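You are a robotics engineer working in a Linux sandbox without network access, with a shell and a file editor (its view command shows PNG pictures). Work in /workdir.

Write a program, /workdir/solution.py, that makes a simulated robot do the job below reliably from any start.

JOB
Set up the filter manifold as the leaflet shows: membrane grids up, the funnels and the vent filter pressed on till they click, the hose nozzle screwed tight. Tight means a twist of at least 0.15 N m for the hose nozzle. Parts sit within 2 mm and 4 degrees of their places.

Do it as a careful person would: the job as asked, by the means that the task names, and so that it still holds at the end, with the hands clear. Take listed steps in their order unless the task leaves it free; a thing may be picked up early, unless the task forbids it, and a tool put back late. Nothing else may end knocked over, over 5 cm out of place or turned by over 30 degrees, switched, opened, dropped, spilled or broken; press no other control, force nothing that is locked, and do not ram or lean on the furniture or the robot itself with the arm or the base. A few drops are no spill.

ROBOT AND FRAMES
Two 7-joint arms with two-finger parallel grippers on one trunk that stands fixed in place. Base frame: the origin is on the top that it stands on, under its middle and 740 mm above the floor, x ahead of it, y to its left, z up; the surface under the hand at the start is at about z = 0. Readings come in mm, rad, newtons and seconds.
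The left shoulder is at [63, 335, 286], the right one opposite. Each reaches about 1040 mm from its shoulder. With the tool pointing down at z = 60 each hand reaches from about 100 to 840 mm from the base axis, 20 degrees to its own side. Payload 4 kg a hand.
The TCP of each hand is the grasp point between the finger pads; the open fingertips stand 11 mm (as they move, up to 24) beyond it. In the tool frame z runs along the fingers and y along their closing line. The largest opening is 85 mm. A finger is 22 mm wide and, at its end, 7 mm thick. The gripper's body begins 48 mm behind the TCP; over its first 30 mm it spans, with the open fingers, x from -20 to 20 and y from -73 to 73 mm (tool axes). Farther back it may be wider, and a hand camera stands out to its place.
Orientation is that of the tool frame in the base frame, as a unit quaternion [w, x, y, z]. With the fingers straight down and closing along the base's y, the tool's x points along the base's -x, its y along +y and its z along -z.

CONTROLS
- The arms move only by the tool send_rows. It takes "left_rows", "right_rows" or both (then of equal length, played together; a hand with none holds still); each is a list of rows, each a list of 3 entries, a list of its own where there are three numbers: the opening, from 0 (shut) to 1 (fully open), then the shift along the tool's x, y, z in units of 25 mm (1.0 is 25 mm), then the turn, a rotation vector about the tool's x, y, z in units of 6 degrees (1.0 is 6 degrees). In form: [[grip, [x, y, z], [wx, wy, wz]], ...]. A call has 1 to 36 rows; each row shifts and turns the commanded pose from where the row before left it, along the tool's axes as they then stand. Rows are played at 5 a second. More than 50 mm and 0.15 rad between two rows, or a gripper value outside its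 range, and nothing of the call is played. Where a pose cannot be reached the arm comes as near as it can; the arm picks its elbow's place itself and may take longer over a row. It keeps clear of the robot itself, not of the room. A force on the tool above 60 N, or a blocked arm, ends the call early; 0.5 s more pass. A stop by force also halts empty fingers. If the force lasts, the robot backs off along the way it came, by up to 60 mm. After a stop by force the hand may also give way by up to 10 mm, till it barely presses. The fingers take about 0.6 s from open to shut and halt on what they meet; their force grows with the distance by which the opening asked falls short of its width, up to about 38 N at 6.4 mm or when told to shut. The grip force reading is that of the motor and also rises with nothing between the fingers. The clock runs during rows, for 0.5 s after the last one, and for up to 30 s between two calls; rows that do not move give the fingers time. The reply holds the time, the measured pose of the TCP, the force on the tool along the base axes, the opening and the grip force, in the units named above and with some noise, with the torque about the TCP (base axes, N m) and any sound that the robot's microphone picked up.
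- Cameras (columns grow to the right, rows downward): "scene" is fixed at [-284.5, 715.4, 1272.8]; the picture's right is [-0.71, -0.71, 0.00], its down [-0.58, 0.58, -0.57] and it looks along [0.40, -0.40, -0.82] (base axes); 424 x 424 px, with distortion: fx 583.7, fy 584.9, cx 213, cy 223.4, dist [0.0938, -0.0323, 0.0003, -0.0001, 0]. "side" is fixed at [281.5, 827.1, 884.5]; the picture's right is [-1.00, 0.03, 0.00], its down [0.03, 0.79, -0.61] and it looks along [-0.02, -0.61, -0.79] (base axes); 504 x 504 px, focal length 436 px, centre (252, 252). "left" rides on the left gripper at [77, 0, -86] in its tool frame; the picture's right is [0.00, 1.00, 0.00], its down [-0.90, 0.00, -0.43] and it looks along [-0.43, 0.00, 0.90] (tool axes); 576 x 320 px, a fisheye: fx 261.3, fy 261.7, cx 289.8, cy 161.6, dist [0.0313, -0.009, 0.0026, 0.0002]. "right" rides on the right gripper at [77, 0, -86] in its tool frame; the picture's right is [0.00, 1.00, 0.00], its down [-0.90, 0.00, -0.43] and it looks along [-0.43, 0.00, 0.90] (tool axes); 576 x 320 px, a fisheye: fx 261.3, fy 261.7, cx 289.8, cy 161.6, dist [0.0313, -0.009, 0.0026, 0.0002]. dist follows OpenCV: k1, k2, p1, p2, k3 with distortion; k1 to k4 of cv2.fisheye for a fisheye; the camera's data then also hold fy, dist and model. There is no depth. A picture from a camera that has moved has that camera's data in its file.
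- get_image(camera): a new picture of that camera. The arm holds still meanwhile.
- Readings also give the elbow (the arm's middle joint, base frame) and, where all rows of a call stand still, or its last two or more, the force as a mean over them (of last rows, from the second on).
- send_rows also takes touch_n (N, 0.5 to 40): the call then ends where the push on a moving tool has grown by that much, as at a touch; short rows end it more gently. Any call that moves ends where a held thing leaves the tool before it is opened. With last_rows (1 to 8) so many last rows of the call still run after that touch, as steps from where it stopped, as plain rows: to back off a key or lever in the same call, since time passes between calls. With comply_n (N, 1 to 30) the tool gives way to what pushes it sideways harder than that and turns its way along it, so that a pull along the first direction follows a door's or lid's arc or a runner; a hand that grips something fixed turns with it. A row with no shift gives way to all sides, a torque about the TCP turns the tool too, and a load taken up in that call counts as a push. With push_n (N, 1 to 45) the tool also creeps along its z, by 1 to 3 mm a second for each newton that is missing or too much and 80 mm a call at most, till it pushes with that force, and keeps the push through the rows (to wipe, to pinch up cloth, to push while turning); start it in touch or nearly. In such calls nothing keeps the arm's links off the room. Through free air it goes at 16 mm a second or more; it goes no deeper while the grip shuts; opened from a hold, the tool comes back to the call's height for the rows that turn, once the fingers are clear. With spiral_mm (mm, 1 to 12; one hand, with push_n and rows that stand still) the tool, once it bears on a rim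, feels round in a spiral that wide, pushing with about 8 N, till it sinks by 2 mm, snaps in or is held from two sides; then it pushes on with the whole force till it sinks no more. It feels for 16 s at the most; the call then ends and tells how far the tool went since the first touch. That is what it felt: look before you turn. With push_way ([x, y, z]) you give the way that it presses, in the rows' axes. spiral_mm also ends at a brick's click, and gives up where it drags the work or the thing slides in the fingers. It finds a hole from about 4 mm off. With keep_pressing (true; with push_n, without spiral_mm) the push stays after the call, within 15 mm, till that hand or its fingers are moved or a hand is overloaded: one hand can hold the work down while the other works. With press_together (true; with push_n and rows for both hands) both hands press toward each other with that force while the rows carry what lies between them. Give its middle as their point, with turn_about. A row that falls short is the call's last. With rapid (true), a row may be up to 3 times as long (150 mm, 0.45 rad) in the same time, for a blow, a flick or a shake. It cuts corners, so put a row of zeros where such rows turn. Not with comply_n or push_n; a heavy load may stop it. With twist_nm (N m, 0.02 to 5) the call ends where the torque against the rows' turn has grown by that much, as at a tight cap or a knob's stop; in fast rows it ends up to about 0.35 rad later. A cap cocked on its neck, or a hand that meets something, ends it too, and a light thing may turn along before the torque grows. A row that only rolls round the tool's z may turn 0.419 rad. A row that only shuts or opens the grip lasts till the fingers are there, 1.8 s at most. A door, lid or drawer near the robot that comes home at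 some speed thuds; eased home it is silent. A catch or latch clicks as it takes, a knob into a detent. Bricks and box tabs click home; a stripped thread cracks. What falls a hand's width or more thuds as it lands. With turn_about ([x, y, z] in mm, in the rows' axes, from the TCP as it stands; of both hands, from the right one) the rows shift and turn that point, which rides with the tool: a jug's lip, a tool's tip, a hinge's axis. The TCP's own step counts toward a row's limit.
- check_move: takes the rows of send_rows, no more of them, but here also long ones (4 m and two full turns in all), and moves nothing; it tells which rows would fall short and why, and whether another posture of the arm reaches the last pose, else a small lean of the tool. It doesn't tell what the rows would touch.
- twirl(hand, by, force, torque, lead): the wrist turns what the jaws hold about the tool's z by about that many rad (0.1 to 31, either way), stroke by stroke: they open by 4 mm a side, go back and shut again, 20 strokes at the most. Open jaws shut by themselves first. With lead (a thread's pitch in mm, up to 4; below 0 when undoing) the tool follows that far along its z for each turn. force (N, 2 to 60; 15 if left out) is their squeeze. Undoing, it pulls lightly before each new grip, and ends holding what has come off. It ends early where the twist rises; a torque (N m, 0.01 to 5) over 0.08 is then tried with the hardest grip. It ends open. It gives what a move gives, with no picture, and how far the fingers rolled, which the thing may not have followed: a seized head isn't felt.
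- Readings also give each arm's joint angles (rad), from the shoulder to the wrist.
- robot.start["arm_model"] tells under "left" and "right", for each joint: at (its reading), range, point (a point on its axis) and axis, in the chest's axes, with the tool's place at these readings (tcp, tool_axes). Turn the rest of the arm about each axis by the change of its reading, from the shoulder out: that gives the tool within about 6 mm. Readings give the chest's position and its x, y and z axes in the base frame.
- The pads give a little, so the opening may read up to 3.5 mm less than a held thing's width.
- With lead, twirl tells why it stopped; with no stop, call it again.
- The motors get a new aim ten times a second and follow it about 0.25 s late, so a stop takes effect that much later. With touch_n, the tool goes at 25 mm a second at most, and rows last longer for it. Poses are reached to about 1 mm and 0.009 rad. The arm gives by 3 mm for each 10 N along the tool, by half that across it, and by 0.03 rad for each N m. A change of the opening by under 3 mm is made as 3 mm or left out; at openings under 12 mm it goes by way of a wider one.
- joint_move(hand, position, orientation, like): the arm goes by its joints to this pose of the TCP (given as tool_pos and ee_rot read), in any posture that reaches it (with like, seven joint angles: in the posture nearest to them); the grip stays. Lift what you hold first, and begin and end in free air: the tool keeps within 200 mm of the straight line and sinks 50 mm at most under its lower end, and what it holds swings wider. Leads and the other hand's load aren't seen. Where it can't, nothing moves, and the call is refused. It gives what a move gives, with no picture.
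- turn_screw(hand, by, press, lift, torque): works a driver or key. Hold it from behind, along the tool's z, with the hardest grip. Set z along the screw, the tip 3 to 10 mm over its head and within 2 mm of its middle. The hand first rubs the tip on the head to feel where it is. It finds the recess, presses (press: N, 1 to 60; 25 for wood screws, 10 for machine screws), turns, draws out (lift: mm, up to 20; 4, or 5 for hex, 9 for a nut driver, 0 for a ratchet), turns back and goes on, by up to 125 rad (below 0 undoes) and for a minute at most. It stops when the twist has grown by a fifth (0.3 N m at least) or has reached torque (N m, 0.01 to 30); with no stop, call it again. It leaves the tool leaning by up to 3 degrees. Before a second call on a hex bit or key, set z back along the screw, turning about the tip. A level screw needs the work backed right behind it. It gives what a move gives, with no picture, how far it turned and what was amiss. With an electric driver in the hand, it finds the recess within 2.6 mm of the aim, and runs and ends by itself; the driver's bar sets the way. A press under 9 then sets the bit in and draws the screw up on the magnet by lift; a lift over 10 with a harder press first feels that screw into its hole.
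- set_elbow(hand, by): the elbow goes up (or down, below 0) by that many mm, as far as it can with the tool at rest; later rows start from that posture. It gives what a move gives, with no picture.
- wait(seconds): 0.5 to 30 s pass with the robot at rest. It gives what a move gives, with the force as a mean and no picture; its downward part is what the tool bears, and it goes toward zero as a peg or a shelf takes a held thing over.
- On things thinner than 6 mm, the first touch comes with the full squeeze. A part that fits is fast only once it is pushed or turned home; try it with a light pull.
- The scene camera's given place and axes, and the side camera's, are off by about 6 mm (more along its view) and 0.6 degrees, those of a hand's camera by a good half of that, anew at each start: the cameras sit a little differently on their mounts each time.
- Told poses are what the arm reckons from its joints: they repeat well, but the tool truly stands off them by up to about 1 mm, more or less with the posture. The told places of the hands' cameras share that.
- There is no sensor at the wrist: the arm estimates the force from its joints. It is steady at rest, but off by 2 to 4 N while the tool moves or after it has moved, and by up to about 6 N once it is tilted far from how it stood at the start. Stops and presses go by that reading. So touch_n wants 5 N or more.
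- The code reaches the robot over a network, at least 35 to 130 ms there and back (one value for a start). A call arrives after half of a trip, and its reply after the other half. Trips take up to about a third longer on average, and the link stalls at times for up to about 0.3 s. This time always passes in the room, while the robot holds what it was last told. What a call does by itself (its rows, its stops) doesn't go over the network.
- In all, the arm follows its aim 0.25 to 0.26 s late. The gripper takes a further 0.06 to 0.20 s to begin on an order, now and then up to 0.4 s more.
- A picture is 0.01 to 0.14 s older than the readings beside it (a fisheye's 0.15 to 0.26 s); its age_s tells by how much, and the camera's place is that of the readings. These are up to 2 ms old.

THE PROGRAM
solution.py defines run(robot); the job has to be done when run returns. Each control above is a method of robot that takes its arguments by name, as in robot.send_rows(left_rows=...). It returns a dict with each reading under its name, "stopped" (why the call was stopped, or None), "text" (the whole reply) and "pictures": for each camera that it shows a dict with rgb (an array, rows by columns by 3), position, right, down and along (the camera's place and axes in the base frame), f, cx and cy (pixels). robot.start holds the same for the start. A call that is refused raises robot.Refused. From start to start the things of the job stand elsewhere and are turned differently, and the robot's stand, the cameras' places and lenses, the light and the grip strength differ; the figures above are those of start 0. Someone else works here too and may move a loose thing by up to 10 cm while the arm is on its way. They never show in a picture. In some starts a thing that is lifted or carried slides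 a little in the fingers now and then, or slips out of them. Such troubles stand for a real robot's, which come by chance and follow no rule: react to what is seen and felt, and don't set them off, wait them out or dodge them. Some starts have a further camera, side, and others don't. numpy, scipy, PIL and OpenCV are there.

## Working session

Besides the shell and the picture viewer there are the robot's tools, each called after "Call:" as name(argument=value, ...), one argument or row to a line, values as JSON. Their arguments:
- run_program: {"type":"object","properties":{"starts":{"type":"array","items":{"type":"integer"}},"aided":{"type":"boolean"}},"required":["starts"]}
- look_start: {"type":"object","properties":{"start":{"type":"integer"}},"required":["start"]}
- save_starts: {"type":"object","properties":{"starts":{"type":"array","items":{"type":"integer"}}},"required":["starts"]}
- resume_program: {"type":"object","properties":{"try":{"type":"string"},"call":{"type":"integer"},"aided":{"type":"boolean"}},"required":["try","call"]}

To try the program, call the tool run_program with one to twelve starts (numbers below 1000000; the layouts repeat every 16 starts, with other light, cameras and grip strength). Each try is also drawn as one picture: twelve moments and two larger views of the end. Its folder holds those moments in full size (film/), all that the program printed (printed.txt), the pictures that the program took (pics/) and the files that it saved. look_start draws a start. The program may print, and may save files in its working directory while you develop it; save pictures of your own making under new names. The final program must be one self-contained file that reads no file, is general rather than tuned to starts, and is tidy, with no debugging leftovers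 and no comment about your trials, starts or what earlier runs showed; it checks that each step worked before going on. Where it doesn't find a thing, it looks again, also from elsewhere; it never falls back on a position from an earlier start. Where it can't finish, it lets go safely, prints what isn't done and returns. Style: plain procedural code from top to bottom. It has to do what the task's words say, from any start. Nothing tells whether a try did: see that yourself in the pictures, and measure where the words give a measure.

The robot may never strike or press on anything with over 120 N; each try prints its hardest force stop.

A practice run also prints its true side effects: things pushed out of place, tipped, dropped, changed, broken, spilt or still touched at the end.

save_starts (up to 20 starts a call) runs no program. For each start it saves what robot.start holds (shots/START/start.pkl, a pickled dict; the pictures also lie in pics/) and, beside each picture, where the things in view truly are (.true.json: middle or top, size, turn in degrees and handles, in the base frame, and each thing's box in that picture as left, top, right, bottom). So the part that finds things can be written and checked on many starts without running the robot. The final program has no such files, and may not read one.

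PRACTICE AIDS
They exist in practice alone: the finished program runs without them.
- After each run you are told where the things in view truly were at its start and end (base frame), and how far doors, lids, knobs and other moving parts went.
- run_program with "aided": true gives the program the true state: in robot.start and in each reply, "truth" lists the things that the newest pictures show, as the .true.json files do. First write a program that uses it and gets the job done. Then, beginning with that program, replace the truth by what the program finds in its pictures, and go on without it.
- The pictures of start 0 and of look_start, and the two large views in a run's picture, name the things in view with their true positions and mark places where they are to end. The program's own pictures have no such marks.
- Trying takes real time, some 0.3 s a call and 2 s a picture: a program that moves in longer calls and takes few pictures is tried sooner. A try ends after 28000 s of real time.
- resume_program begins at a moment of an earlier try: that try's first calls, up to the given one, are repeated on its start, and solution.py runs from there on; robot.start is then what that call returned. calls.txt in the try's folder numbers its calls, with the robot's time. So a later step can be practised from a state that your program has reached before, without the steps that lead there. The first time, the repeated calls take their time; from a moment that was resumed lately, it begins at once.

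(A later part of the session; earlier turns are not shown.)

```bash
cd /workdir/dev && cat e_plan.py
```

```text
# ---------------------------------------------------------------- room and reach

def hand_spheres(width, spare=SPARE, spacing=11):
    """The hand as spheres (x, y, z, radius) in the tool frame, open round a part of this width."""
    half, tip = (width + spare) / 2, fingertip(width)
    pad = grid(np.arange(-11, 11.1, spacing), [width / 2, half + 7], tip - np.arange(0, 38, spacing), [0])
    finger = np.vstack([pad, grid([-4, 4], [half + 7], [tip - 26], [8]), grid([-4, 4], [half + 18], [tip - 48], [15]),
                        grid([0], [20, 0.4 * half + 37], [-68], [22])])
    body = [(0, 0, -105, 43), (-32, 0, -100, 28), (*CAMERA, 22), (50, 0, -110, 24), (55, 22, -165, 36),
            (55, -22, -165, 36), *((0, 0, -back, 50) for back in range(150, 320, 40))]
    return np.vstack([finger, finger * [1, -1, 1, 1], body])


def placed(points, poses):
    """Points of the tool frame, in the base frame for each of the poses."""
    return poses[..., None, :3] + points[:, :3] @ np.swapaxes(axes_of(poses), -1, -2)


def box_distance(points, low, high):
    outside = np.maximum(np.array(low) - points, points - np.array(high))
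    return np.linalg.norm(np.maximum(outside, 0), axis=-1) + np.minimum(outside.max(-1), 0)


def post_distance(points, centre, radius, bottom, top):
    across = np.stack([np.linalg.norm(points[..., :2] - centre[:2], axis=-1), points[..., 2]], -1)
    return box_distance(across, [-radius, bottom], [radius, top])


def thing_distance(points, thing):
    outline = np.array(SHAPES[thing.kind].outline)
    solid = np.ones((220, 80), np.uint8)
    cv2.fillPoly(solid, [np.rint(outline + [0, 50]).astype(np.int32)], 0)
    local = (points - thing.foot) @ frame_of(thing.axis)
    cut = np.stack([np.hypot(local[..., 0], local[..., 1]), local[..., 2] + 50], -1)
    return sample(cv2.distanceTransform(solid, cv2.DIST_L2, 5), cut) + box_distance(cut, [0, 0], [79, 219]).clip(0)


def leaflet_distance(points):
    corner, axes = leaflet_frame(job.leaflet)
    local = (points - corner) @ axes
    slope = 0.59 * local[..., 2] - 0.81 * local[..., 0]
    return np.maximum(slope, box_distance(local, [0, -220, 0], [200, 220, 270])) - 5


def fixture_distances(points):
    """Distances from the points to the arms' columns, the camera mast and the leaflet."""
    for column in COLUMN.values():
        yield np.minimum(post_distance(points, column, 50, -50, 900), post_distance(points, column, 68, 215, 350))
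    yield np.min([post_distance(points, np.zeros(2), 53, -50, 88), post_distance(points, np.zeros(2), 22, 0, 1500),
                  box_distance(points, [-150, -30, 85], [76, 30, 112])], axis=0)
    yield leaflet_distance(points)


def bench_distance(points):
    """Distances from the points to the manifold's body and the parts' stands."""
    local = (points - port_place(0)) @ turn_about_z(job.manifold[2])
    local[..., 0] = np.abs(local[..., 0])
    distances = [box_distance(local, *box) for box in BODY]
    for stand in job.stands:
        block, radius, top = STANDS[stand.kind]
        local = (points - stand.foot * [1, 1, 0]) @ stand.axes
        distances += [box_distance(local, -np.array(block), block), post_distance(points, stand.foot, radius, -50, top)]
    return np.min(distances, axis=0)


def room_round(points, ignored=None):
    """Distances from the points to the nearest of all known things on the table."""
    things = [thing_distance(points, thing) for thing in job.things if thing is not ignored]
    return np.min([bench_distance(points), *fixture_distances(points), *things], axis=0)


def strain_of(hand, poses):
    """How near the arm comes to each of its limits on a way through these poses; 1 is the limit."""
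    joints, span, out = natural_joints(hand, poses.reshape(-1, 6))
    swing, _, _, _, twist, bend, roll = np.abs(joints).T
    strains = np.stack([(300 - span) / 44, (span - 590) / 130, (130 - out) / 50, (swing - 90) / 15, (twist - 50) / 70,
                        (bend - 90) / 22, (roll - 80) / 75], -1)
    return strains.reshape(*poses.shape[:-1], -1).max(-2).clip(0)


def way_in(poses, rise):
    """Poses along the way between these grip poses and the travel height."""
    hover = shifted(poses, rise * UP)
    clear, high = overhead(hover)
    return np.stack([poses, (poses + hover) / 2, hover, (hover + clear) / 2, clear, high], 1)


def costs_of(hand, poses, width, rise, ignored):
    """How awkward each grip pose is for the arm and how tight for the hand; infinite where it won't do."""
    costs = np.full(len(poses), np.inf)
    axes = axes_of(poses)
    usable = np.flatnonzero((np.abs(axes[:, 2, 1]) < 0.25) & (axes[:, 2, 2] < -0.38))
    if not len(usable):
        return costs
    ways = way_in(poses[usable], rise)
    wound = np.abs(wrap(ways[:, -1, 3] - bearing(hand, ways[:, -1])))
    strain = np.column_stack([strain_of(hand, ways), ((wound - 80) / 70).clip(0)])
    for refused_hand, refused in job.refused:
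        same = (np.linalg.norm(ways[:, 0, :3] - refused[:3], axis=1) < 15) & (
            np.abs(wrap(ways[:, 0, 3:] - refused[3:])) < [25, 6, 6]).all(1)
        strain[same & (refused_hand == hand)] = 2
    fit = strain.max(1) < 1
    if not fit.any():
        return costs
    usable, ways, total = usable[fit], ways[fit], 2 * (strain[fit] ** 2).sum(1)
    spheres = hand_spheres(width)
    points = placed(spheres, ways.reshape(-1, 6)).reshape(len(ways), -1, len(spheres), 3)
    near = [thing for thing in job.things if np.linalg.norm(thing.foot[:2] - poses[0, :2]) < 280
            and not any(thing is other for other in ignored)]
    total[(np.minimum(points[..., 2], bench_distance(points)) - spheres[:, 3]).min(axis=(1, 2)) < 1] = np.inf
    for distances in [*fixture_distances(points), *(thing_distance(points, thing) for thing in near)]:
        room = (distances - spheres[:, 3]).min(axis=(1, 2))
        total += np.where(room < 1, np.inf, 8 * ramp(room, 8, 1) ** 2 + 2 * ramp(room, 25, 5) ** 2)
    costs[usable] = total
    return costs


def open_places():
    """Some places on the table, those first that are roomy and within easy reach."""
    places = grid(np.arange(150, 451, 25), np.arange(-600, 601, 25), [0])
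    poor = np.linalg.norm(places - [330, 0, 0], axis=1) - 10 * room_round(places + 10 * UP).clip(0, 70)
    return places[poor.argsort()[:300:5]]


def things_at(place):
    """The known things that stand over or under this place."""
    return [thing for thing in job.things if np.linalg.norm((centre_of(thing) - place)[:2]) < 12]


# ---------------------------------------------------------------- choosing grips

def grip_on(kind, lean):
    """The tool's pose in the part's frame: the pads cross its axis within the band, at this lean.
    A thin part is taken nearer to the pads' lower corners."""
    part, sine, cosine = PARTS[kind], np.sin(np.radians(lean)), np.cos(np.radians(lean))
    offset = np.clip(lean / 2, -8, 8) if kind == 'membrane' else 0
    tip_height = part.low + (11 - abs(offset)) * abs(sine)
    crossing_height = (max(tip_height, part.band[0]) + part.band[1]) / 2
    depth = fingertip(part.width) - (crossing_height - tip_height) / cosine
    return np.array([offset * cosine - depth * sine, 0, crossing_height + offset * sine + depth * cosine, 0, lean, 0])


def pinches(width, height, leans):
    """Grips on a point of an axis, deep in the pads, by their tips or by a corner, and how poor each is."""
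    for lean in leans:
        pose = np.array([0, 0, height, 0, lean, 0.])
        for offset, depth, poor in ((0, 7, 0), (0, 1.5, 2), (8, 0.3, 4), (-8, 0.3, 4)):
            yield shifted(pose, axes_of(pose) @ [offset, 0, depth - fingertip(width)]), poor


def poses_for(grip, foot, axis, spins):
    """Where the tool stands for this grip on a part at foot and axis, spun about that axis."""
    frames = frame_of(axis) @ turn_about_z(spins)
    return pose_of(foot + frames @ grip[:3], frames @ axes_of(grip))


def best_pose(hand, kind, grip, foot, axis, rise=HOVER, stroke=0):
    """The cost and the pose of the best way to hold a part here, with room for a clockwise stroke."""
    poses = poses_for(grip, foot, axis, np.degrees(np.arctan2(axis[1], axis[0])) + np.arange(0, 360, 15))
    costs = costs_of(hand, poses, PARTS[kind].width, rise, things_at(foot + middle_of(kind) * axis))
    costs = np.max([np.roll(costs, steps) for steps in range(stroke // 15 + 1)], axis=0)
    return costs.min(), poses[costs.argmin()]


def best_seating(hand, kind, grip, support):
    part = PARTS[kind]
    seat = np.append(support.foot[:2], part.bears)
    return best_pose(hand, kind, grip, seat, UP, part.entry - part.bears + 45, STROKE * (kind == 'hose nozzle'))


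def seating_grips(kind, support):
    """The hands and grips with which a part can be fitted on the support, with their costs, the easiest first."""
    options = []
    for hand in HANDS:
        for lean in (0, -4, -8, 8, -16, 16, -24, 24, -32, 32, -40, 40, -48, 48):
            grip = grip_on(kind, lean)
            cost = best_seating(hand, kind, grip, support)[0] + (abs(lean) / 16) ** 1.5 + 0.5 * (lean != 0)
            if np.isfinite(cost):
                options.append((cost, hand, grip))
    return sorted(options, key=lambda option: option[0])


def plan_fitting(parts, seatings):
    """The easiest part, hand and pose for fitting one of these parts in one grip, or None."""
    best, plan = np.inf, None
    for seat_cost, hand, grip in seatings:
        for part in parts if seat_cost < best else ():
            over_table = np.clip(1.7 - PARTS[part.kind].low - part.foot[2], 0, 2) * UP
            cost, goal = best_pose(hand, part.kind, grip, part.foot + over_table, part.axis)
            if cost + seat_cost < best:
                best = cost + seat_cost
                plan = Record(hand=hand, part=part, width=PARTS[part.kind].width, goal=goal, meeting=None)
                plan.note = 'direct', hand, grip[4], goal, best  #D
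    return plan


def room_between(width, giving, taking):
    """How near two hands come when they hold a part with these grips, and each draws back from it."""
    spheres, ways, rooms = hand_spheres(width, 10, 5.5), np.arange(0, 61, 15)[:, None], []
    for still, leaving in ((giving, taking), (taking, giving)):
        moved = placed(spheres, leaving) - (ways * axes_of(leaving)[:, 2])[:, None]
        gaps = np.linalg.norm(moved[:, :, None] - placed(spheres, still), axis=-1)
        rooms.append((gaps - spheres[:, 3] - spheres[:, 3:]).min())
    return min(rooms)


def meeting_poses(giver, giving, taking):
    """Poses of the two hands that hold one part with these grips between the arms, or None."""
    apart = unit(axes_of(taking)[:, 2] - axes_of(giving)[:, 2])
    frames = frame_of(heading(90 * SIDE[giver])) @ turn_about_z(np.arange(0, 360, 15)) @ frame_of(apart).T
    middle, pairs, worst = (giving[:3] + taking[:3]) / 2, [], 0
    for hand, grip in ((giver, giving), (OTHER[giver], taking)):
        axes = frames @ axes_of(grip)
        poses = pose_of(MEETING + frames @ (grip[:3] - middle), axes)
        strain = strain_of(hand, np.stack([poses, shifted(poses, -100 * axes[..., 2])], 1)).max(1)
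        worst = np.maximum(worst, strain + (axes[:, 2, 2] > 0.15) + (np.abs(poses[:, 4]) > 70))
        pairs.append(poses)
    return [poses[worst.argmin()] for poses in pairs] if worst.min() < 1 else None


def plan_passing(part, takings, room):
    """A way to take a part that lies wrong with one hand and pass it into one of these grips of the other, or None."""
    width, options = PARTS[part.kind].width, []
    for giver in HANDS:
        for giving, poor in pinches(width, PARTS[part.kind].waist, range(60, 301, 15)):
            cost, goal = best_pose(giver, part.kind, giving, part.foot, part.axis)
            options += [(cost + poor + abs(goal[4]) / 15 + seat_cost, giver, giving, goal, grip)
                        for seat_cost, hand, grip in takings if hand != giver and np.isfinite(cost)]
    for _, giver, giving, goal, grip in sorted(options, key=lambda option: option[0])[:200]:
        for taking in poses_for(grip, np.zeros(3), UP, [90, -90]):
            meeting = meeting_poses(giver, giving, taking)
            if meeting and room_between(width, giving, taking) > room:
                plan = Record(hand=giver, part=part, width=width, goal=goal, meeting=meeting)
                plan.note = 'pass', giver, giving[4], grip[4], goal, _  #D
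                return plan
    return None


def waist_of(points, yaw):
    """The middle and the width of a body where fingers at this yaw close on it."""
    reach = points @ heading(yaw + 90)
    middle = (points[reach < reach.min() + 1].mean(0) + points[reach > reach.max() - 1].mean(0)) / 2
    return middle, min(np.ptp(reach), 85 - SPARE)


def plan_clearing(part):
    """Any pinch that lifts a hemmed-in part from where it lies, or None."""
    points, best, plan = hull_of(part.kind, part.foot, part.axis), np.inf, None
    if room_round(points + np.linspace(5 * UP, HOVER * UP, 6)[:, None], part).min() < -1:
        return None
    turns = np.arange(0, 180, 15 if abs(part.axis[2]) > 0.95 else 90)
    for yaw in np.degrees(np.arctan2(part.axis[1], part.axis[0])) + turns:
        middle, width = waist_of(points, yaw)
        for grip, poor in pinches(width, 0, range(-60, 61, 15)):
            poses = poses_for(grip, middle, UP, [yaw, yaw + 180])
            for hand in HANDS:
                costs = costs_of(hand, poses, width, HOVER, things_at(centre_of(part))) + poor + abs(grip[4]) / 15
                if costs.min() < best:
                    best = costs.min()
                    plan = Record(hand=hand, part=part, width=width, goal=poses[costs.argmin()], meeting=None)
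                    plan.note = 'clear', hand, width, plan.goal, best  #D
    return plan


def plan_drawing(part):
    """The pinch, if only with the pads' corners, that draws a hemmed-in part farthest into the open; or None."""
    points, best, plan = hull_of(part.kind, part.foot, part.axis), np.inf, None
    shifts = np.arange(10, 91, 10)[:, None] * heading(np.arange(0, 360, 20))[:, None]
    blocked = room_round(points + shifts[:, :, None] + UP, part).min(-1) < -1
    gains = room_round(centre_of(part) + shifts[:, :, None] + np.outer([0, 40, 90], UP), part).clip(-20, 70).sum(-1) / 4
    for yaw in range(0, 360, 15):
        middle, width = waist_of(points, yaw)
        heights = points[:, 2].min() + 1.5, middle[2] - 8
        lean, short, height = grid([-45, -30, -15, 0, 15, 30, 45, 56, 66], [-0.1, 0.1, 0.2, 0.3], heights).T
        corners = middle * [1, 1, 0] - np.outer(short * width * np.sign(lean), heading(yaw)) + np.outer(height, UP)
        poses = np.column_stack([corners, yaw + 0 * lean, lean, 0 * lean])
        axes = axes_of(poses)
        poses = shifted(poses, 11 * np.sign(lean)[:, None] * axes[..., 0] - fingertip(width) * axes[..., 2])
        for hand in HANDS:
            first = costs_of(hand, poses, width, 0, [part]) + 150 * short ** 2 + np.abs(lean) / 30
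            starts = poses[first.argsort()[:6]]
            for way in zip(shifts, blocked, gains):
                costs = np.sort(first)[:6]
                for shift, stop, gain in zip(*way):
                    if stop or costs.min() - gains.max() > best or np.isinf(costs.min()):
                        break
                    costs = np.maximum(costs, costs_of(hand, shifted(starts, shift), width, 0, [part]))
                    if costs.min() - gain < best:
                        best = costs.min() - gain
                        plan = Record(hand=hand, width=width, goal=starts[costs.argmin()], shift=shift)
    return plan
```

```bash
cd /workdir/dev && sed -n 1,330p f_job.py
```

```text
# ---------------------------------------------------------------- taking stock

def loose(kind):
    return [thing for thing in job.things if thing.kind == kind and thing.port is None]


def stack_on(port):
    return [thing for thing in job.things if thing.port == port]


def missing(kind):
    return sum(kind == wanted for wanted, _ in STEPS) - sum(thing.kind == kind for thing in job.things)


def steps_left():
    return [(kind, port) for kind, port in STEPS if not any(thing.kind == kind for thing in stack_on(port))]


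def seat_on(port, kind):
    """Where a part's foot belongs on the port."""
    return np.append(stack_on(port)[-1].foot[:2], PARTS[kind].seat)


def forget(thing):
    job.things = [other for other in job.things if other is not thing]
    job.lost_at = centre_of(thing)


def room_at(places):
    """How far these places lie, seen from above, from the fixtures, the ports and the parts."""
    rooms = [np.linalg.norm(places[..., :2] - centre_of(thing)[:2], axis=-1) - np.max(SHAPES[thing.kind].outline, 0)[0]
             for thing in job.things]
    return np.min([*rooms, *fixture_distances(places * [1, 1, 0] + 10 * UP)], axis=0)


def look_from(hand, x, y, yaw):
    job.opening[hand] = 85
    travel(hand, [x, SIDE[hand] * y, 320, SIDE[hand] * yaw, 8, 0])
    return look(hand)


def look_over(lookouts):
    return [look_from(hand, *lookout) for hand in HANDS for lookout in lookouts]


def set_camera_true(hand, views):
    """Looks at a cup from four sides to learn how the hand's camera sits; says whether that worked."""
    views, cups = [view for view in views if view.hand == hand], port_place(np.array([-100, 0, 100]))
    cup = cups[np.abs(np.linalg.norm(cups[:, :2] - COLUMN[hand], axis=1) - 400).argmin()]
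    for turn in (-135, -45, 45, 135):
        pose = np.array([*cup[:2], 165, bearing(hand, cup) + turn, 0, 0])
        if turn == -135:
            travel(hand, pose)
        else:
            move(hand, pose)
            raise_elbow(hand)
            move(hand, pose)
        views.append(look(hand))
    return calibrate(hand, views)


def note_parts(views, kind):
    """Adds the clearest sightings of missing parts, as they are laid out, to the things known."""
    patches = coloured_patches(views, kind, PARTS[kind].stands + middle_of(kind))
    for thing in find_all(views, kind, [(UP, PARTS[kind].stands)], patches[room_at(patches) > 0], 3):
        if missing(kind) and thing.score > PARTS[kind].clear and room_at(centre_of(thing)) > PARTS[kind].width / 4:
            say('  noted', kind, thing.foot, thing.score)  #D
            job.things.append(thing)


def note_stands():
    """The stands lie under the laid-out parts, along their rows."""
    for kind in STANDS:
        feet = np.array([part.foot for part in loose(kind)])
        for foot in feet:
            row = (feet - foot)[np.linalg.norm(feet - foot, axis=1).argmax()]
            job.stands.append(Record(kind=kind, foot=foot, axes=turn_about_z(np.degrees(np.arctan2(row[1], row[0])))))


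def take_stock():
    """Finds the manifold, the leaflet and the parts, and sets the cameras true; says whether it could."""
    for lookouts in ([], *LOOKOUTS[1:]):
        views = look_over(LOOKOUTS[0] + lookouts)
        job.manifold = find_manifold(views)
        if job.manifold is not None and all(set_camera_true(hand, views) for hand in HANDS[::-1]):
            break
    else:
        return False
    job.things = [Record(kind=kind, foot=port_place(port), axis=UP, port=port) for port, kind in PORTS.items()]
    job.leaflet = find_leaflet(views)
    say('manifold', job.manifold, job.mount, job.leaflet)  #D
    for lookouts in ([], *LOOKOUTS[1:]):
        views += look_over(lookouts)
        for kind in ('bung', 'hose nozzle', 'vent filter', 'membrane', 'filter base', 'funnel'):
            if missing(kind):
                note_parts(views, kind)
        if not any(missing(kind) for kind in PARTS):
            break
    note_stands()
    return True


def find_manifold_again():
    """Follows the manifold if it has been moved. It is known by its cups, so they have to be bare."""
    if any(thing.kind == 'bung' and thing.port is not None for thing in job.things):
        return
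    manifold = find_manifold(look_over(LOOKOUTS[0]))
    say('  MANIFOLD AGAIN', manifold, job.manifold)  #D
    if manifold is not None and 5 < np.linalg.norm((manifold - job.manifold) * [1, 1, 2]) < 150:
        job.manifold = manifold
        for port in PORTS:
            for thing in stack_on(port):
                thing.foot = port_place(port) + thing.foot[2] * UP


# ---------------------------------------------------------------- searching for a part

def past_known(views):
    """The views with the manifold and the known parts masked out."""
    body = [port_place(0) + grid(np.linspace(low[0], high[0], 5), *zip(low[1:], high[1:])) * [side, 1, 1]
            @ turn_about_z(job.manifold[2]).T for low, high in BODY for side in (1, -1)]
    return [without(view, body + [hull_of(thing.kind, thing.foot, thing.axis) for thing in job.things], 2)
            for view in views]


def close_views(place):
    """Two pictures of this place from close by, and from different sides."""
    gaps, leans = grid([90, 150, 220], [0, -20, 20, -40, 40]).repeat(12, axis=0).T
    poses = np.column_stack([np.tile(place, (len(gaps), 1)), 30 * np.arange(len(gaps)) % 360, leans, 0 * leans])
    poses = shifted(poses, -gaps[:, None] * axes_of(poses)[..., 2])
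    eyes, views = placed(CAMERA[None], poses)[:, 0], []
    poor = gaps / 30 + np.abs(leans) / 20 + 8 * ramp(room_round(np.linspace(eyes, place, 24)[:-3]).min(0), 15, 0)
    costs = np.array([costs_of(hand, poses, 85 - SPARE, 0, []) + poor + 3 * (hand != job.busy) for hand in HANDS])
    while len(views) < 2 and np.isfinite(costs.min()):
        hand, pose = HANDS[costs.min(1).argmin()], poses[costs.min(0).argmin()]
        job.opening[hand] = 85
        travel(hand, pose, np.clip(pose[2], 240, TRAVEL_HEIGHT))
        views.append(look(hand))
        costs += 12 * ramp(angle_between(unit(eyes - place), unit(views[0].place - place)), 40, 15)
    return views


def note_other_way_up(part):
    part.foot, part.axis = part.foot + np.max(SHAPES[part.kind].outline, 0)[1] * part.axis, -part.axis


def turn_grid_up(views, part):
    """Turns a membrane's axis to the side on which its grid is."""
    view = max(views, key=lambda view: abs(unit(view.place - part.foot) @ part.axis))
    facing = (view.place - part.foot) @ part.axis > 0
    if grid_shows(view, part.foot + 6 * facing * part.axis, part.axis) == (not facing):
        note_other_way_up(part)


def note_seated(views, kind, port):
    """Notes a part as fitted if the views show it resting in its place on the port; says whether they do."""
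    seat, looks = seat_on(port, kind), 'covered base' if kind == 'membrane' else kind
    _, foot = best_near(views, looks, seat, UP, 4, 0.5)
    shifts = np.vstack([1.5 * np.eye(3)[:2], 6 * unit(seat - views[0].place)])
    foot, axis, share = refine(views, looks, foot, UP, shifts, 3 * np.eye(3)[:2])
    say('  seat', foot - seat, angle_between(axis, UP), share, held_error(kind, foot, axis))  #D
    sits = share > 0.6 and np.linalg.norm((foot - seat)[:2]) < 4 and abs(foot[2] - seat[2]) < 1.6
    if sits and angle_between(axis, UP) < 3.3 and (kind != 'membrane' or grid_shows(views[0], foot + 6 * axis, axis)):
        job.things.append(Record(kind=kind, foot=np.append(foot[:2], seat[2]), axis=UP, port=port))
    return stack_on(port)[-1].kind == kind


def note_loose(views, kind, place):
    """Notes a part as loose if the views show it lying near this place."""
    part = fit_freely(views, kind, place)
    say('  examine', kind, place, part.foot, part.axis, part.score, held_error(kind, part.foot, part.axis))  #D
    known = any(np.linalg.norm(centre_of(part) - centre_of(thing)) < 10 for thing in job.things if thing.kind == kind)
    if known or part.score < PARTS[kind].clear:
        return
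    if kind == 'membrane':
        if drain_shows(views[0], centre_of(part), part.axis):
            return
        turn_grid_up(views, part)
    if kind == 'funnel' and not ring_shows(views, part.foot, part.axis):
        note_other_way_up(part)
    lowest = hull_of(kind, part.foot, part.axis)[:, 2].min()
    if lowest < 2.5 and angle_between(UP, np.sign(part.axis[2]) * part.axis) < 6:
        part.foot, part.axis = centre_of(part), np.sign(part.axis[2]) * UP
    if lowest < 2.5:
        part.foot = part.foot - hull_of(kind, part.foot, part.axis)[:, 2].min() * UP
    job.things.append(part)


def examine(kind, place):
    """Looks at a place from two sides, and notes the part of this kind that is there."""
    views = close_views(place)
    ready = [port for port in PORTS if [wanted for wanted, at in steps_left() if at == port][:1] == [kind]
             and kind in RESTING and np.linalg.norm((port_place(port) - place)[:2]) < 20]
    if views and not any(note_seated(views, kind, port) for port in ready):
        note_loose(past_known(views) if place[2] < 50 else views, kind, place)


def likely_places(views, kind, reach):
    """Where a lost part may lie within this reach, the likeliest first: beside the known things, or on a port."""
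    views = past_known(views)
    patches = coloured_patches(views, kind, 15)
    patches = patches[(room_at(patches) > -15) & (np.linalg.norm((patches - job.lost_at)[:, :2], axis=1) < reach)]
    places = [(thing.score, centre_of(thing)) for thing in find_all(views, kind, rests_of(kind), patches, 3)[:4]]
    say('  likely', len(patches), *[(p.round(), s) for s, p in places], held_error(kind, job.lost_at, UP))  #D
    for port in PORTS:
        top = stack_on(port)[-1]
        if np.linalg.norm((top.foot - job.lost_at)[:2]) < reach / 4:
            places.append((0.8 * PARTS[kind].clear, top.foot + np.max(SHAPES[top.kind].outline, 0)[1] * UP))
    return [place for _, place in sorted(places, key=lambda entry: -entry[0])]


def look_under_pipe():
    views = []
    for offset in (-140, -50, 50, 140):
        views += close_views(port_place(offset) + 5 * UP)
    return views


def search_for(kind):
    """Looks over the table for missing parts, in ever wider circles round the place where one was lost."""
    lookouts = [(hand, *lookout) for lookouts in LOOKOUTS for lookout in lookouts for hand in HANDS]
    lookouts.sort(key=lambda at: np.hypot(at[1] - job.lost_at[0], SIDE[at[0]] * at[2] - job.lost_at[1]))
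    views, tried = [], []
    for first, last, reach in ((0, 3, 250), (3, 8, 500), (8, 8, 500), (8, 18, 1500)):
        views += [look_from(*lookout) for lookout in sorted(lookouts[first:last], key=lambda at: at[0] != job.busy)]
        if first == last:
            views += look_under_pipe()
        for place in likely_places(views, kind, reach):
            if all(np.linalg.norm(place - other) > 15 for other in tried):
                tried.append(place)
                examine(kind, place)
            if not missing(kind):
                return


# ---------------------------------------------------------------- picking up and putting down

def sight(view, part):
    """Corrects a loose part's place from a close view; says whether the part is there."""
    _, foot = best_near([view], part.kind, part.foot, part.axis, 14, 1)
    turns = [8 * UP] if abs(part.axis[2]) < 0.99 else []
    foot, axis, _ = refine([view], part.kind, foot, part.axis, np.diag([3, 3, 0.3]), turns)
    score = match([view], part.kind, foot[None], axis)[0]
    say('  sight', part.kind, foot, foot - part.foot, score, held_error(part.kind, foot, axis))  #D
    part.foot, part.axis = foot, axis
    if part.kind == 'membrane':
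        turn_grid_up([view], part)
    return score > 0.8 * PARTS[part.kind].clear


def holds(hand, width):
    return abs(reading(hand, 'grip_width') - width + 3) < 7 and reading(hand, 'gripper_force') > 8


def hold_of(hand, foot, axis):
    """A part's foot and axis in the tool frame."""
    pose = tool_pose(hand)
    return (foot - pose[:3]) @ axes_of(pose), axis @ axes_of(pose)


def held_place(pose, hold):
    return pose[:3] + axes_of(pose) @ hold[0], axes_of(pose) @ hold[1]


def grip_for(hold):
    """The tool's pose in the frame of the part that it holds."""
    foot, axis = hold
    across = unit([0, -1, 0] + axis[1] * axis)
    frame = np.stack([np.cross(across, axis), across, axis])
    return pose_of(-frame @ foot, frame)


def let_go(hand, width):
    set_opening(hand, width + SPARE - 3)
    nudge(hand, HOVER * UP, 10)


def pick_up(plan):
    """Takes the part as planned; says whether it is in the hand."""
    hand, part = plan.hand, plan.part
    job.opening[hand] = min(plan.width + SPARE, 85)
    if travel(hand, shifted(plan.goal, HOVER * UP)):
        say('  TRAVEL', job.reply['stopped'], gap_to(hand, shifted(plan.goal, HOVER * UP)), joints_of(hand))  #D
        job.refused.append((hand, plan.goal))
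        return False
    centre, axis = centre_of(part), part.axis
    if not sight(look(hand), part):
        job.refused.append((hand, plan.goal))
        forget(part)
        return False
    if np.linalg.norm(centre_of(part) - centre) > 6 or angle_between(part.axis, axis) > 8:
        return False
    goal = shifted(plan.goal, centre_of(part) - centre)
    stopped = move(hand, [shifted(goal, 35 * UP), goal], 5, touch_n=10) or settle(hand, goal)
    if not stopped and np.abs(gap_to(hand, goal)).max() < 2:
        ground = np.append(centre_of(part)[:2], hull_of(part.kind, part.foot, part.axis)[:, 2].min())
        plan.hold, plan.as_it_lay = hold_of(hand, part.foot, part.axis), hold_of(hand, ground, UP)
        set_opening(hand, 0)
        say('  shut', reading(hand, 'grip_width'), reading(hand, 'gripper_force'), reading(hand, 'force'))  #D
        if holds(hand, plan.width) and not nudge(hand, HOVER * UP, 8, touch_n=15):
            forget(part)
            return True
    say('  NOT PICKED', stopped, job.reply['stopped'], gap_to(hand, goal), joints_of(hand))  #D
    job.refused.append((hand, goal))
    let_go(hand, plan.width + 3)
    forget(part)
    examine(part.kind, centre_of(part))
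    return False


def push_of(hand):
    return (reading(hand, 'force') - job.rest_force)[2]


def lower_onto(hand, goal, touch=7):
    """Lowers the hand till it bears on something; gives its height over the goal."""
    job.rest_force = reading(hand, 'force')
    move(hand, shifted(goal, -6 * UP), 2, touch_n=touch)
    say('  lowered', -gap_to(hand, goal), reading(hand, 'force') - job.rest_force, bool(job.reply['stopped']), job.clicked)  #D
    return -gap_to(hand, goal)[2]


def ease_off(hand):
    if push_of(hand) > 3:
        nudge(hand, 0.3 * (push_of(hand) - 2) * UP)


def put_down(plan, upright):
```

```bash
cd /workdir/dev && sed -n 331,660p f_job.py; cat hook.py; cat t49.py; cat x_drop.py; cat digest.py
```

```text
    """Sets the held part down in the open, as it lay or upright; upright it goes to an empty stand if it has one."""
    hand, kind, grip = plan.hand, plan.part.kind, grip_for(plan.hold if upright else plan.as_it_lay)
    homes = [stand.foot for stand in job.stands if upright and stand.kind == kind and not things_at(stand.foot)]
    options = [(*best_pose(hand, kind, grip, foot, UP), foot) for foot in [*homes, *open_places()]]
    _, goal, foot = min(options, key=lambda option: max(option[0], 8))
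    say('  PUT DOWN', foot, upright, _)  #D
    stopped = all(travel(hand, shifted(goal, HOVER * UP)) and holds(hand, plan.width) for _ in range(2))
    if reading(hand, 'grip_width') < 4:
        return
    if stopped:
        goal = shifted(tool_pose(hand), gap_to(hand, goal)[2] * UP)
        foot = reading(hand, 'tool_pos') * [1, 1, 0]
    else:
        settle(hand, shifted(goal, 25 * UP))
    lower_onto(hand, goal)
    ease_off(hand)
    job.lost_at = foot + 20 * UP
    let_go(hand, plan.width + 3)
    examine(kind, job.lost_at)


def draw_out(part):
    """Draws a part that can't be lifted toward the open table, and looks where it went."""
    plan = plan_drawing(part)
    say('  DRAW', plan and (plan.hand, plan.goal, plan.shift))  #D
    forget(part)
    if plan:
        hand, back = plan.hand, -40 * axes_of(plan.goal)[:, 2]
        job.opening[hand] = plan.width + SPARE
        if not travel(hand, shifted(plan.goal, back)):
            settle(hand, shifted(plan.goal, back))
            move(hand, plan.goal, 5, touch_n=8)
            set_opening(hand, 0)
            say('  pinched', gap_to(hand, plan.goal), reading(hand, 'grip_width'), plan.width)  #D
            nudge(hand, plan.shift, 5, touch_n=15)
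            job.lost_at = centre_of(part) - gap_to(hand, plan.goal)[:3] * (reading(hand, 'grip_width') > 4)
            set_opening(hand, plan.width + SPARE)
        nudge(hand, back, 10)
    examine(part.kind, job.lost_at)


def free_up(part):
    """Gets a part that can't be fitted as it lies to stand upright, or at least to lie in the open."""
    level_grips = [(0, hand, grip_on(part.kind, 0)) for hand in HANDS]
    plan = (plan_passing(part, level_grips, 2.5) if part.axis[2] < 0.9 else None) or plan_clearing(part)
    job.refused = []
    say('  FREE UP', plan and plan.note)  #D
    if plan is None:
        draw_out(part)
    elif pick_up(plan):
        put_down(plan, plan.meeting is not None and hand_over(plan))


def measure_hold(views, kind, hold):
    """How the part sits in the hand of the first view, where it may have slid or swung; None if it isn't seen."""
    pose, width = views[0].pose, views[0].width
    axes, tool = axes_of(pose), pose[:3]
    views = [squeezed(view, pose, min((width + 0.3) / PARTS[kind].width, 1)) for view in views]
    foot, axis = held_place(pose, hold)
    pivot = tool + (fingertip(width) - 6) * axes[:, 2]
    slides = grid(np.arange(-12, 13), [-1, 0, 1], np.arange(-12, 19, 1.5)) @ axes.T
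    guesses = []
    for swing in range(-36, 37, 3):
        turn = Rotation.from_rotvec(swing * axes[:, 1], degrees=True)
        feet = pivot + turn.apply(foot - pivot) + slides
        scores = edge_match(views, kind, feet, turn.apply(axis))
        guesses.append((scores.max(), feet[scores.argmax()], turn.apply(axis)))
    turns = np.array([1.5 * axes[:, 0], 2 * axes[:, 1]])
    shifts = np.array([2 * axes[:, 0], axes[:, 1], 6 * unit(foot - views[0].eye[0])])
    fits = [refine(views, kind, foot, axis, (axes * [1, 0.5, 0.3]).T, turns / 2)]
    fits += [refine(views, kind, *guess[1:], shifts, turns) for guess in sorted(guesses, key=lambda guess: -guess[0])[:4]]
    scores = np.array([edge_match(views, kind, foot[None], axis)[0] + share for foot, axis, share in fits]) / 2
    scores[0] += 0.04
    foot, axis, _ = fits[scores.argmax()]
    say('  hold', (foot - tool) @ axes - hold[0], np.degrees(axis @ axes - hold[1]), scores[0], scores[1:].max(), width, held_error(kind, foot, axis))  #D
    return ((foot - tool) @ axes, axis @ axes) if scores.max() > 0.3 else None


def take_over(plan):
    """The other hand takes hold of the part that is held out to it; says whether it has it."""
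    giver, taker, (giving, taking) = plan.hand, OTHER[plan.hand], plan.meeting
    back = -axes_of(taking)[:, 2]
    set_opening(taker, plan.width + 10)
    if not swing_to(taker, shifted(taking, 90 * back)) or move(taker, shifted(taking, 50 * back)):
        return False
    planned_foot, planned_axis = held_place(giving, plan.hold)
    plan.hold = measure_hold([look(giver), look(taker)], plan.part.kind, plan.hold) or plan.hold
    foot, axis = held_place(tool_pose(giver), plan.hold)
    turn = Rotation.from_rotvec(np.cross(planned_axis, axis)).as_matrix()
    goal = pose_of(foot + turn @ (taking[:3] - planned_foot), turn @ axes_of(taking))
    if move(taker, [shifted(goal, 45 * turn @ back), goal], 5, touch_n=10) or settle(taker, goal):
        say('  TAKER STOPPED', gap_to(taker, goal), job.reply['stopped'])  #D
        return False
    hold = hold_of(taker, foot, axis)
    set_opening(taker, 0)
    say('  taken', reading(taker, 'grip_width'), reading(taker, 'force'), reading(giver, 'grip_width'))  #D
    if holds(taker, plan.width):
        plan.hand, plan.hold, plan.meeting = taker, hold, None
    return plan.hand == taker


def hand_over(plan):
    """Passes the held part to the other hand and brings both arms back; says whether the other hand has it."""
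    move(plan.hand, overhead(tool_pose(plan.hand), SWING_HEIGHT), 25)
    taken = swing_to(plan.hand, plan.meeting[0]) and holds(plan.hand, plan.width) and take_over(plan)
    job.busy, idle = plan.hand, OTHER[plan.hand]
    job.lost_at = reading(plan.hand, 'tool_pos')
    set_opening(idle, plan.width + 10)
    nudge(idle, -110 * axes_of(tool_pose(idle))[:, 2], 10)
    swing_to(idle, parking_pose(idle))
    swing_to(plan.hand, np.array([330, SIDE[plan.hand] * 100, SWING_HEIGHT, bearing(plan.hand, MEETING), 0, 0]))
    return taken and holds(plan.hand, plan.width)


# ---------------------------------------------------------------- fitting

def carry(plan, goal):
    """Takes the held part to the pose by the lowest way that is clear; gives why it was stopped, or None."""
    hand, hull = plan.hand, hull_of(plan.part.kind, *plan.hold)[::3]
    spheres = np.vstack([hand_spheres(plan.width, 0), np.column_stack([hull, np.zeros(len(hull))])])
    for height in range(100, TRAVEL_HEIGHT, 25):
        way = crossing(hand, overhead(tool_pose(hand), height)[-1], overhead(goal, height)[-1])
        points = placed(spheres, way)
        room = np.minimum(room_round(points), points[..., 2] - 68) - spheres[:, 3]
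        if room.min() > 12 and strain_of(hand, way).max() < 1:
            say('  carry', height)  #D
            return travel(hand, goal, height)
    return travel(hand, goal)


def measure_support(view, kind, hold, support):
    """Where the support's axis is seen past the held part; None if the support isn't as it should be."""
    rings = hull_of(kind, *held_place(view.pose, hold)).reshape(-1, 24, 3)
    view = without(view, [np.vstack(pair) for pair in zip(rings, rings[1:])], 3)
    _, foot = best_near([view], support.kind, support.foot, UP, 4, 0.5)
    foot, _, share = refine([view], support.kind, foot, UP, np.diag([1, 1, 0.2]))
    say('  support', support.kind, foot - support.foot, share)  #D
    if share < 0.4 or kind == 'funnel' and grid_shows(view, np.append(foot[:2], PARTS['membrane'].seat + 6), UP) is False:
        return None
    return foot


def line_up(plan, support):
    """Carries the part to just over its support; gives the pose at which it will bear, or None."""
    hand, kind, part = plan.hand, plan.part.kind, PARTS[plan.part.kind]
    rise = part.entry - part.bears
    for _ in range(4):
        grip = grip_for(plan.hold)
        cost, goal = best_seating(hand, kind, grip, support)
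        if np.isinf(cost):
            return None
        stopped = carry(plan, shifted(goal, (rise + 45) * UP - 25 * (grip[4] > -15) * heading(goal[3])))
        if not holds(hand, plan.width):
            return None
        if stopped: say('  CARRY', stopped, gap_to(hand, goal), joints_of(hand))  #D
        view = None if stopped else look(hand)
        hold = view and measure_hold([view], kind, plan.hold)
        if hold and angle_between(hold[1], plan.hold[1]) > 6:
            plan.hold = hold
            continue
        foot = measure_support(view, kind, hold, support) if hold else None
        if foot is not None:
            plan.hold, support.foot = hold, np.append(foot[:2], support.foot[2])
            exact = poses_for(grip_for(hold), np.append(foot[:2], part.bears), UP, goal[3] - grip[3])
            stopped = move(hand, shifted(exact, (rise + 25) * UP)) or settle(hand, shifted(exact, (rise + 4) * UP))
            if not stopped and np.abs(gap_to(hand, shifted(exact, (rise + 4) * UP))).max() < 1.5:
                return exact
            say('  LINE UP', stopped, gap_to(hand, exact), joints_of(hand))  #D
            nudge(hand, 30 * UP, 10)
        job.refused.append((hand, goal))
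    return None


def insert(plan, support):
    """Lowers the part into its support, feeling round if it lands on the rim; says whether it is in."""
    hand, part, job.clicked = plan.hand, PARTS[plan.part.kind], False
    allowed = np.clip((part.entry - part.bears) * 0.6, 2.5, 6)
    for _ in range(3):
        goal = line_up(plan, support)
        if goal is None:
            return False
        on_rim = all(lower_onto(hand, goal, touch) > allowed for touch in (7, 12))
        if on_rim and plan.part.kind != 'membrane' and holds(hand, plan.width) and not job.clicked:
            send(hand, still_rows(hand, 3), push_n=9, spiral_mm=4, push_way=(-axes_of(tool_pose(hand))[2]).tolist())
            say('  spiral', -gap_to(hand, goal), reading(hand, 'force') - job.rest_force, job.clicked)  #D
        if job.clicked or -gap_to(hand, goal)[2] < allowed and holds(hand, plan.width):
            return True
        nudge(hand, 30 * UP, 5)
    return False


def press_home(hand):
    """Presses down in short steps till the part clicks, and takes the push back."""
    for _ in range(20):
        if job.clicked or push_of(hand) > 35:
            break
        nudge(hand, -1.2 * UP)
    say('  pressed', _, push_of(hand), job.clicked)  #D
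    ease_off(hand)


def press_with_fingertips(hand, kind):
    """Presses on the top of a part that the fingers have just let go of."""
    set_opening(hand, 2 * RIMS[kind] - 7)
    lower_onto(hand, shifted(tool_pose(hand), -HOVER * UP))
    press_home(hand)
    job.opening[hand] = PARTS[kind].width + SPARE
    nudge(hand, 40 * UP, 10)


def screw_home(plan):
    """Turns the held part clockwise, stroke by stroke, over its whole thread and till three strokes
    in a row meet the twist; says whether they did."""
    hand, grip, start = plan.hand, grip_for(plan.hold), tool_pose(plan.hand)
    stroke = poses_for(grip, held_place(start, plan.hold)[0], UP, start[3] - grip[3] - np.arange(0, STROKE + 1, 5))
    tight = 0
    log = ''  #D
    for turned in range(STROKE, 2 * THREAD, STROKE):
        tight = tight + 1 if send(hand, rows_to(hand, stroke[2], 10, 1.5), twist_nm=TWIST) else 0
        log += str(tight)  #D
        move(hand, stroke[3:])
        if tight >= 3 and turned >= THREAD:
            say('  screwed', log)  #D
            return True
        set_opening(hand, plan.width + 9)
        move(hand, stroke[::-1])
        move(hand, stroke[0])
        set_opening(hand, 0)
    say('  NOT SCREWED', log)  #D
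    return False


def finish(plan, port):
    """Makes the inserted part fast and lets go. It is noted as fitted by its click, its twist or its looks."""
    hand, kind = plan.hand, plan.part.kind
    if kind in RIMS:
        press_home(hand)
    ease_off(hand)
    tight = kind == 'hose nozzle' and screw_home(plan)
    let_go(hand, plan.width)
    if kind in RIMS and not job.clicked:
        press_with_fingertips(hand, kind)
    job.lost_at = seat_on(port, kind) + middle_of(kind) * UP
    if tight or kind in RIMS and job.clicked:
        job.things.append(Record(kind=kind, foot=seat_on(port, kind), axis=UP, port=port))
    elif not (kind in RESTING and note_seated([look(hand)], kind, port)):
        examine(kind, job.lost_at)
    for part in loose(kind) if kind == 'vent filter' else ():
        if part.axis[2] > 0.9:  # its two ends look alike, but only one of them clicks
            note_other_way_up(part)


def review_port(port):
    """Makes sure of what a part is to be fitted on."""
    top = stack_on(port)[-1]
    if top.kind in PARTS:
        forget(top)
        examine(top.kind, centre_of(top))
    else:
        find_manifold_again()


def fit_part(kind, port):
    """One try at fitting a part of this kind on the port, or at getting one to lie so that it can be."""
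    support = [thing for thing in stack_on(port) if thing.kind != 'membrane'][-1]
    parts = [part for part in loose(kind) if np.linalg.norm((centre_of(part) - support.foot)[:2]) < 40] or loose(kind)
    seatings = seating_grips(kind, support)
    plan = plan_fitting(parts, seatings) or plan_passing(parts[-1], seatings, 4)
    say(kind, port, plan and plan.note, 't', job.reply['time_s'])  #D
    if plan is None:
        free_up(parts[-1])
    elif pick_up(plan):
        ready = plan.meeting is None or hand_over(plan)
        if ready and insert(plan, support):
            finish(plan, port)
        elif reading(plan.hand, 'grip_width') > 4:
            put_down(plan, ready)
            if ready:
                review_port(port)


def set_up():
    """Works through the steps in their order, till all are done or one can't be."""
    tries = dict.fromkeys(STEPS, 0)
    while steps_left():
        kind, port = steps_left()[0]
        if tries[kind, port] >= 16:
            return
        tries[kind, port] += 1
        if missing(kind):
            search_for(kind)
            tries[kind, port] += 4 * missing(kind)
        else:
            fit_part(kind, port)


def withdraw():
    """Sets down whatever a hand still holds, and takes the arm away from the work."""
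    for hand in HANDS:
        width = reading(hand, 'grip_width')
        if job.opening[hand] == 0 and width > 4:
            nudge(hand, (12 - reading(hand, 'tool_pos')[2]) * UP, 5, touch_n=8)
            let_go(hand, width)
    if job.busy:
        park(job.busy)


def run(robot):
    vars(job).update(robot=robot, reply=robot.start, busy='right', clicked=False, things=[], stands=[], refused=[],
                     opening={hand: 85 for hand in HANDS}, mount={hand: np.zeros(6) for hand in HANDS},
                     table_colours={hand: [] for hand in HANDS}, lost_at=np.zeros(3))
    try:
        if take_stock():
            set_up()
        else:
            print('The manifold was not found.')
    except robot.Refused as reason:
        print(f'The robot refused a call: {reason}')
    withdraw()
    for kind, port in steps_left():
        print(f'Not done: the {kind} on the port at {port} mm from the middle of the manifold.')


# ---- development harness ----
import pickle as _pickle, time as _time, traceback as _tb, types as _types
_LOG = []
def _wrap(robot):
    proxy = _types.SimpleNamespace(start=robot.start, Refused=robot.Refused)
    def make(name):
        def call(**k):
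            try: r = getattr(robot, name)(**k)
            except robot.Refused as e:
                say('  REFUSED', name, str(e)[:300], joints_of(k.get('hand', 'left')))
                raise
            who = [f.name + ':' + str(f.lineno) for f in _tb.extract_stack()[:-1] if f.filename == __file__]
            _LOG.append((name, k, r, who))
            return r
        return call
    for n in ('send_rows', 'get_image', 'check_move', 'twirl', 'joint_move', 'set_elbow', 'wait'):
        setattr(proxy, n, make(n))
    return proxy
def _fmt(x):
    if isinstance(x, list) or isinstance(x, np.ndarray) and x.ndim: return '[' + ' '.join(_fmt(v) for v in x) + ']'
    if isinstance(x, (float, np.floating, np.ndarray)): return ('%.2f' if abs(x) < 1 else '%.1f') % x
    if isinstance(x, dict): return ' '.join(k[0] + _fmt(v) for k, v in x.items())
    if isinstance(x, tuple): return ' '.join(_fmt(v) for v in x)
    return str(x)
_SAID = []
def say(*a): _SAID.append(f'{len(_LOG):4d} ' + _fmt(a))
def joints_of(hand): return np.degrees(reading(hand, 'joint angles')).round().astype(int)
def held_error(kind, foot, axis):
    T = next((l[2].get('truth') for l in _LOG[::-1] if l[0] == 'get_image'), None)
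    T = [t for t in T or [] if kind in t['name']]
    if not T: return ''
    c = foot + axis * max(z for r, z in SHAPES[kind].outline) / 2
    t = min(T, key=lambda t: np.linalg.norm(c - t['centre']))
    return ('err', np.round(c - t['centre'], 1), 'tilt', round(angle_between(axis, UP)), t['tilt'])
_run = run
def run(robot):
    t = _time.process_time()
    _LOG.clear(); _SAID.clear(); _LOG.append(('start', {}, robot.start, []))
    try:
        _run(_wrap(robot))
    finally:
        open('said.txt', 'w').write('\n'.join(_SAID) + '\n')
        _pickle.dump(_LOG, open('log.pkl', 'wb'))
        print('calls', len(_LOG), 'pics', sum(l[0] == 'get_image' for l in _LOG), 'cpu', round(_time.process_time() - t))
from vt import *
def fk(model,hand,q):
    m=model[hand]; J=m['joints'] if 'joints' in m else m
    R=np.eye(3); t=np.zeros(3)
    for j,a in zip(J,q):
        r=Rotation.from_rotvec(np.array(j['axis'])*(a-j['at'])).as_matrix(); p=np.array(j['point'])
        t=t+R@(p-r@p); R=R@r
    return R@np.array(m['tcp'])+t+[0,0,286]
if __name__=='__main__':
  for run in sys.argv[1:]:
    for d in sorted(glob.glob(f'/workdir/runs/{run}*')):
        r=d.split('/')[-1]; L=getlog(r); model=L[0][2]['arm_model']
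        def path(h,q0,q1):
            P=np.array([fk(model,h,q) for q in np.linspace(q0,q1,21)]); u=unit(P[-1]-P[0]); s=((P-P[0])@u).clip(0,np.linalg.norm(P[-1]-P[0]))
            return 'dip %.0f off %.0f'%(min(P[0,2],P[-1,2])-P[:,2].min(), np.linalg.norm(P-P[0]-s[:,None]*u,axis=1).max())
        for i,l in enumerate(L):
            if l[0]=='joint_move':
                h=l[1]['hand']; p=next(x[2] for x in L[i-1::-1] if h+'_joint angles' in x[2])
                s=path(h,p[h+'_joint angles'],l[2][h+'_joint angles'])
                if int(s.split()[1])>25 or int(s.split()[3])>100: print(r,i,'ok',s,np.degrees(p[h+'_joint angles']).round(),'dt',round(l[2]['time_s']-p['time_s'],1))
        S=open(d+'/said.txt').read().split('\n')
        for a,b in zip(S,S[1:]):
            if 'REFUSED joint' in a:
                q0=np.radians([float(x) for x in a.split('[')[1].strip(']').split()]); pose=np.array([float(x) for x in b.split('[')[1].strip(']').split()]); i=int(a[:4])-1
                h=next(h for h in HANDS if np.abs(np.array(next(x[2] for x in L[i::-1] if h+'_joint angles' in x[2])[h+'_joint angles'])-q0).max()<.03)
                print(r,i,'REFUSED',path(h,q0,np.radians(natural_joints(h,pose)[0])),np.degrees(q0).round(),natural_joints(h,pose)[0].round())

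# ---- experiment: drop parts on the way
_send, _line_up = send, line_up
_D = Record(armed=False)
def screw_home(plan): return True
def line_up(plan, support):
    kind = plan.part.kind
    if _D.left.get(kind, 0) > 0:
        _D.left[kind] -= 1
        _D.armed, _D.kind = True, kind
        _D.phase = _D.rng.choice(['carry', 'carry', 'carry', 'carry', 'near'])
    try: return _line_up(plan, support)
    finally: _D.armed = False
def send(hand, rows, **options):
    names = [f.name for f in _tb.extract_stack()]
    if _D.armed and len(rows) > 2 and (('carry' in names and 'move' not in names) if _D.phase == 'carry' else 'settle' in names):
        _D.armed = False
        k = int(_D.rng.integers(0, len(rows) - 1)); w = min(PARTS[_D.kind].width + 8, 85) / 85
        _send(hand, rows[:k] + [[w, *r[1:]] for r in rows[k:k + 3]] + [[w, [0, 0, 0], [0, 0, 0]]] * 3)
        job.lost_at = reading(hand, 'tool_pos')
        _send(hand, still_rows(hand, 3))
        say('  DROPPED', _D.kind, _D.phase, job.lost_at)
        job.reply['stopped'] = 'the held thing left the tool'
        return job.reply['stopped']
    return _send(hand, rows, **options)
_run0 = _run
def _run(robot):
    _D.rng = np.random.default_rng(int(robot.start['pictures']['left']['rgb'].sum()) % 100000)
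    _D.left = {k: 1 for k in PARTS}
    _run0(robot)
import sys,glob,re
for f in sorted(sum([glob.glob(f'/workdir/runs/{a}*/said.txt') for a in sys.argv[1:]],[])):
    print('==',f.split('/')[-2]); head=None; first=None
    for l in open(f):
        l=l.rstrip(); w=l.split(); 
        if len(w)<2: continue
        n=[float(x) for x in re.findall(r'-?\d+\.?\d*',l[4:])]
        if first is None: first=w[0]
        if l[5]!=' ': 
            head=l
            if 'None' in l or ' pass ' in l: print(l[:150]); head=None
            continue
        k=w[1]; show=True
        if k=='noted': show=w[0]!=first
        elif k=='sight': show=max(map(abs,n[3:5]))>4.5 or n[6]<.5
        elif k=='hold': show=max(map(abs,n[0:3]))>3.2 or abs(n[3])>4.5 or n[6]<.4 or (len(n)>11 and max(map(abs,n[9:12]))>2.6)
        elif k=='support': show=max(map(abs,n[0:2]))>3 or n[3]<.5
        elif k=='lowered': show=abs(n[2])>1.9
        elif k=='seat': show=abs(n[2])>1.2 or n[3]>2.5 or n[4]<.6 or max(map(abs,n[0:2]))>3.5
        elif k=='grid': show=4.5<n[0]<11
        elif k=='pressed': show='False' in l
        elif k in('shut','press','carry','screwed'): show=False
        if show:
            if head: print(head[:110]); head=None
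            print(l[:150])
```

```bash
cd /workdir/dev && export OMP_NUM_THREADS=1 OPENBLAS_NUM_THREADS=1 && python3 - <<'E'
s=open('t49.py').read()
s=s.replace("""    m=model[hand]; J=m['joints'] if 'joints' in m else m
""","""    m=model[hand]; J=[dict(axis=a,at=t,point=p) for a,t,p in zip(m['axis'],m['at'],m['point'])]
""")
open('t49.py','w').write(s)
E
python3 t49.py 020 021 022 023 024 025 026 027 2>&1 | tail -60
```

```text
020_start56 155 ok dip 30 off 34 [136.  15. 125. 100.  -2.  99.  50.] dt 6.3
Traceback (most recent call last):
  File "/workdir/dev/t49.py", line 26, in <module>
    print(r,i,'REFUSED',path(h,q0,np.radians(natural_joints(h,pose)[0])),np.degrees(q0).round(),natural_joints(h,pose)[0].round())
                                             ~~~~~~~~~~~~~~^^^^^^^^
  File "b_motion", line 87, in natural_joints
  File "a_head", line 152, in axes_of
ValueError: operands could not be broadcast together with shapes (4,) (3,) 
```

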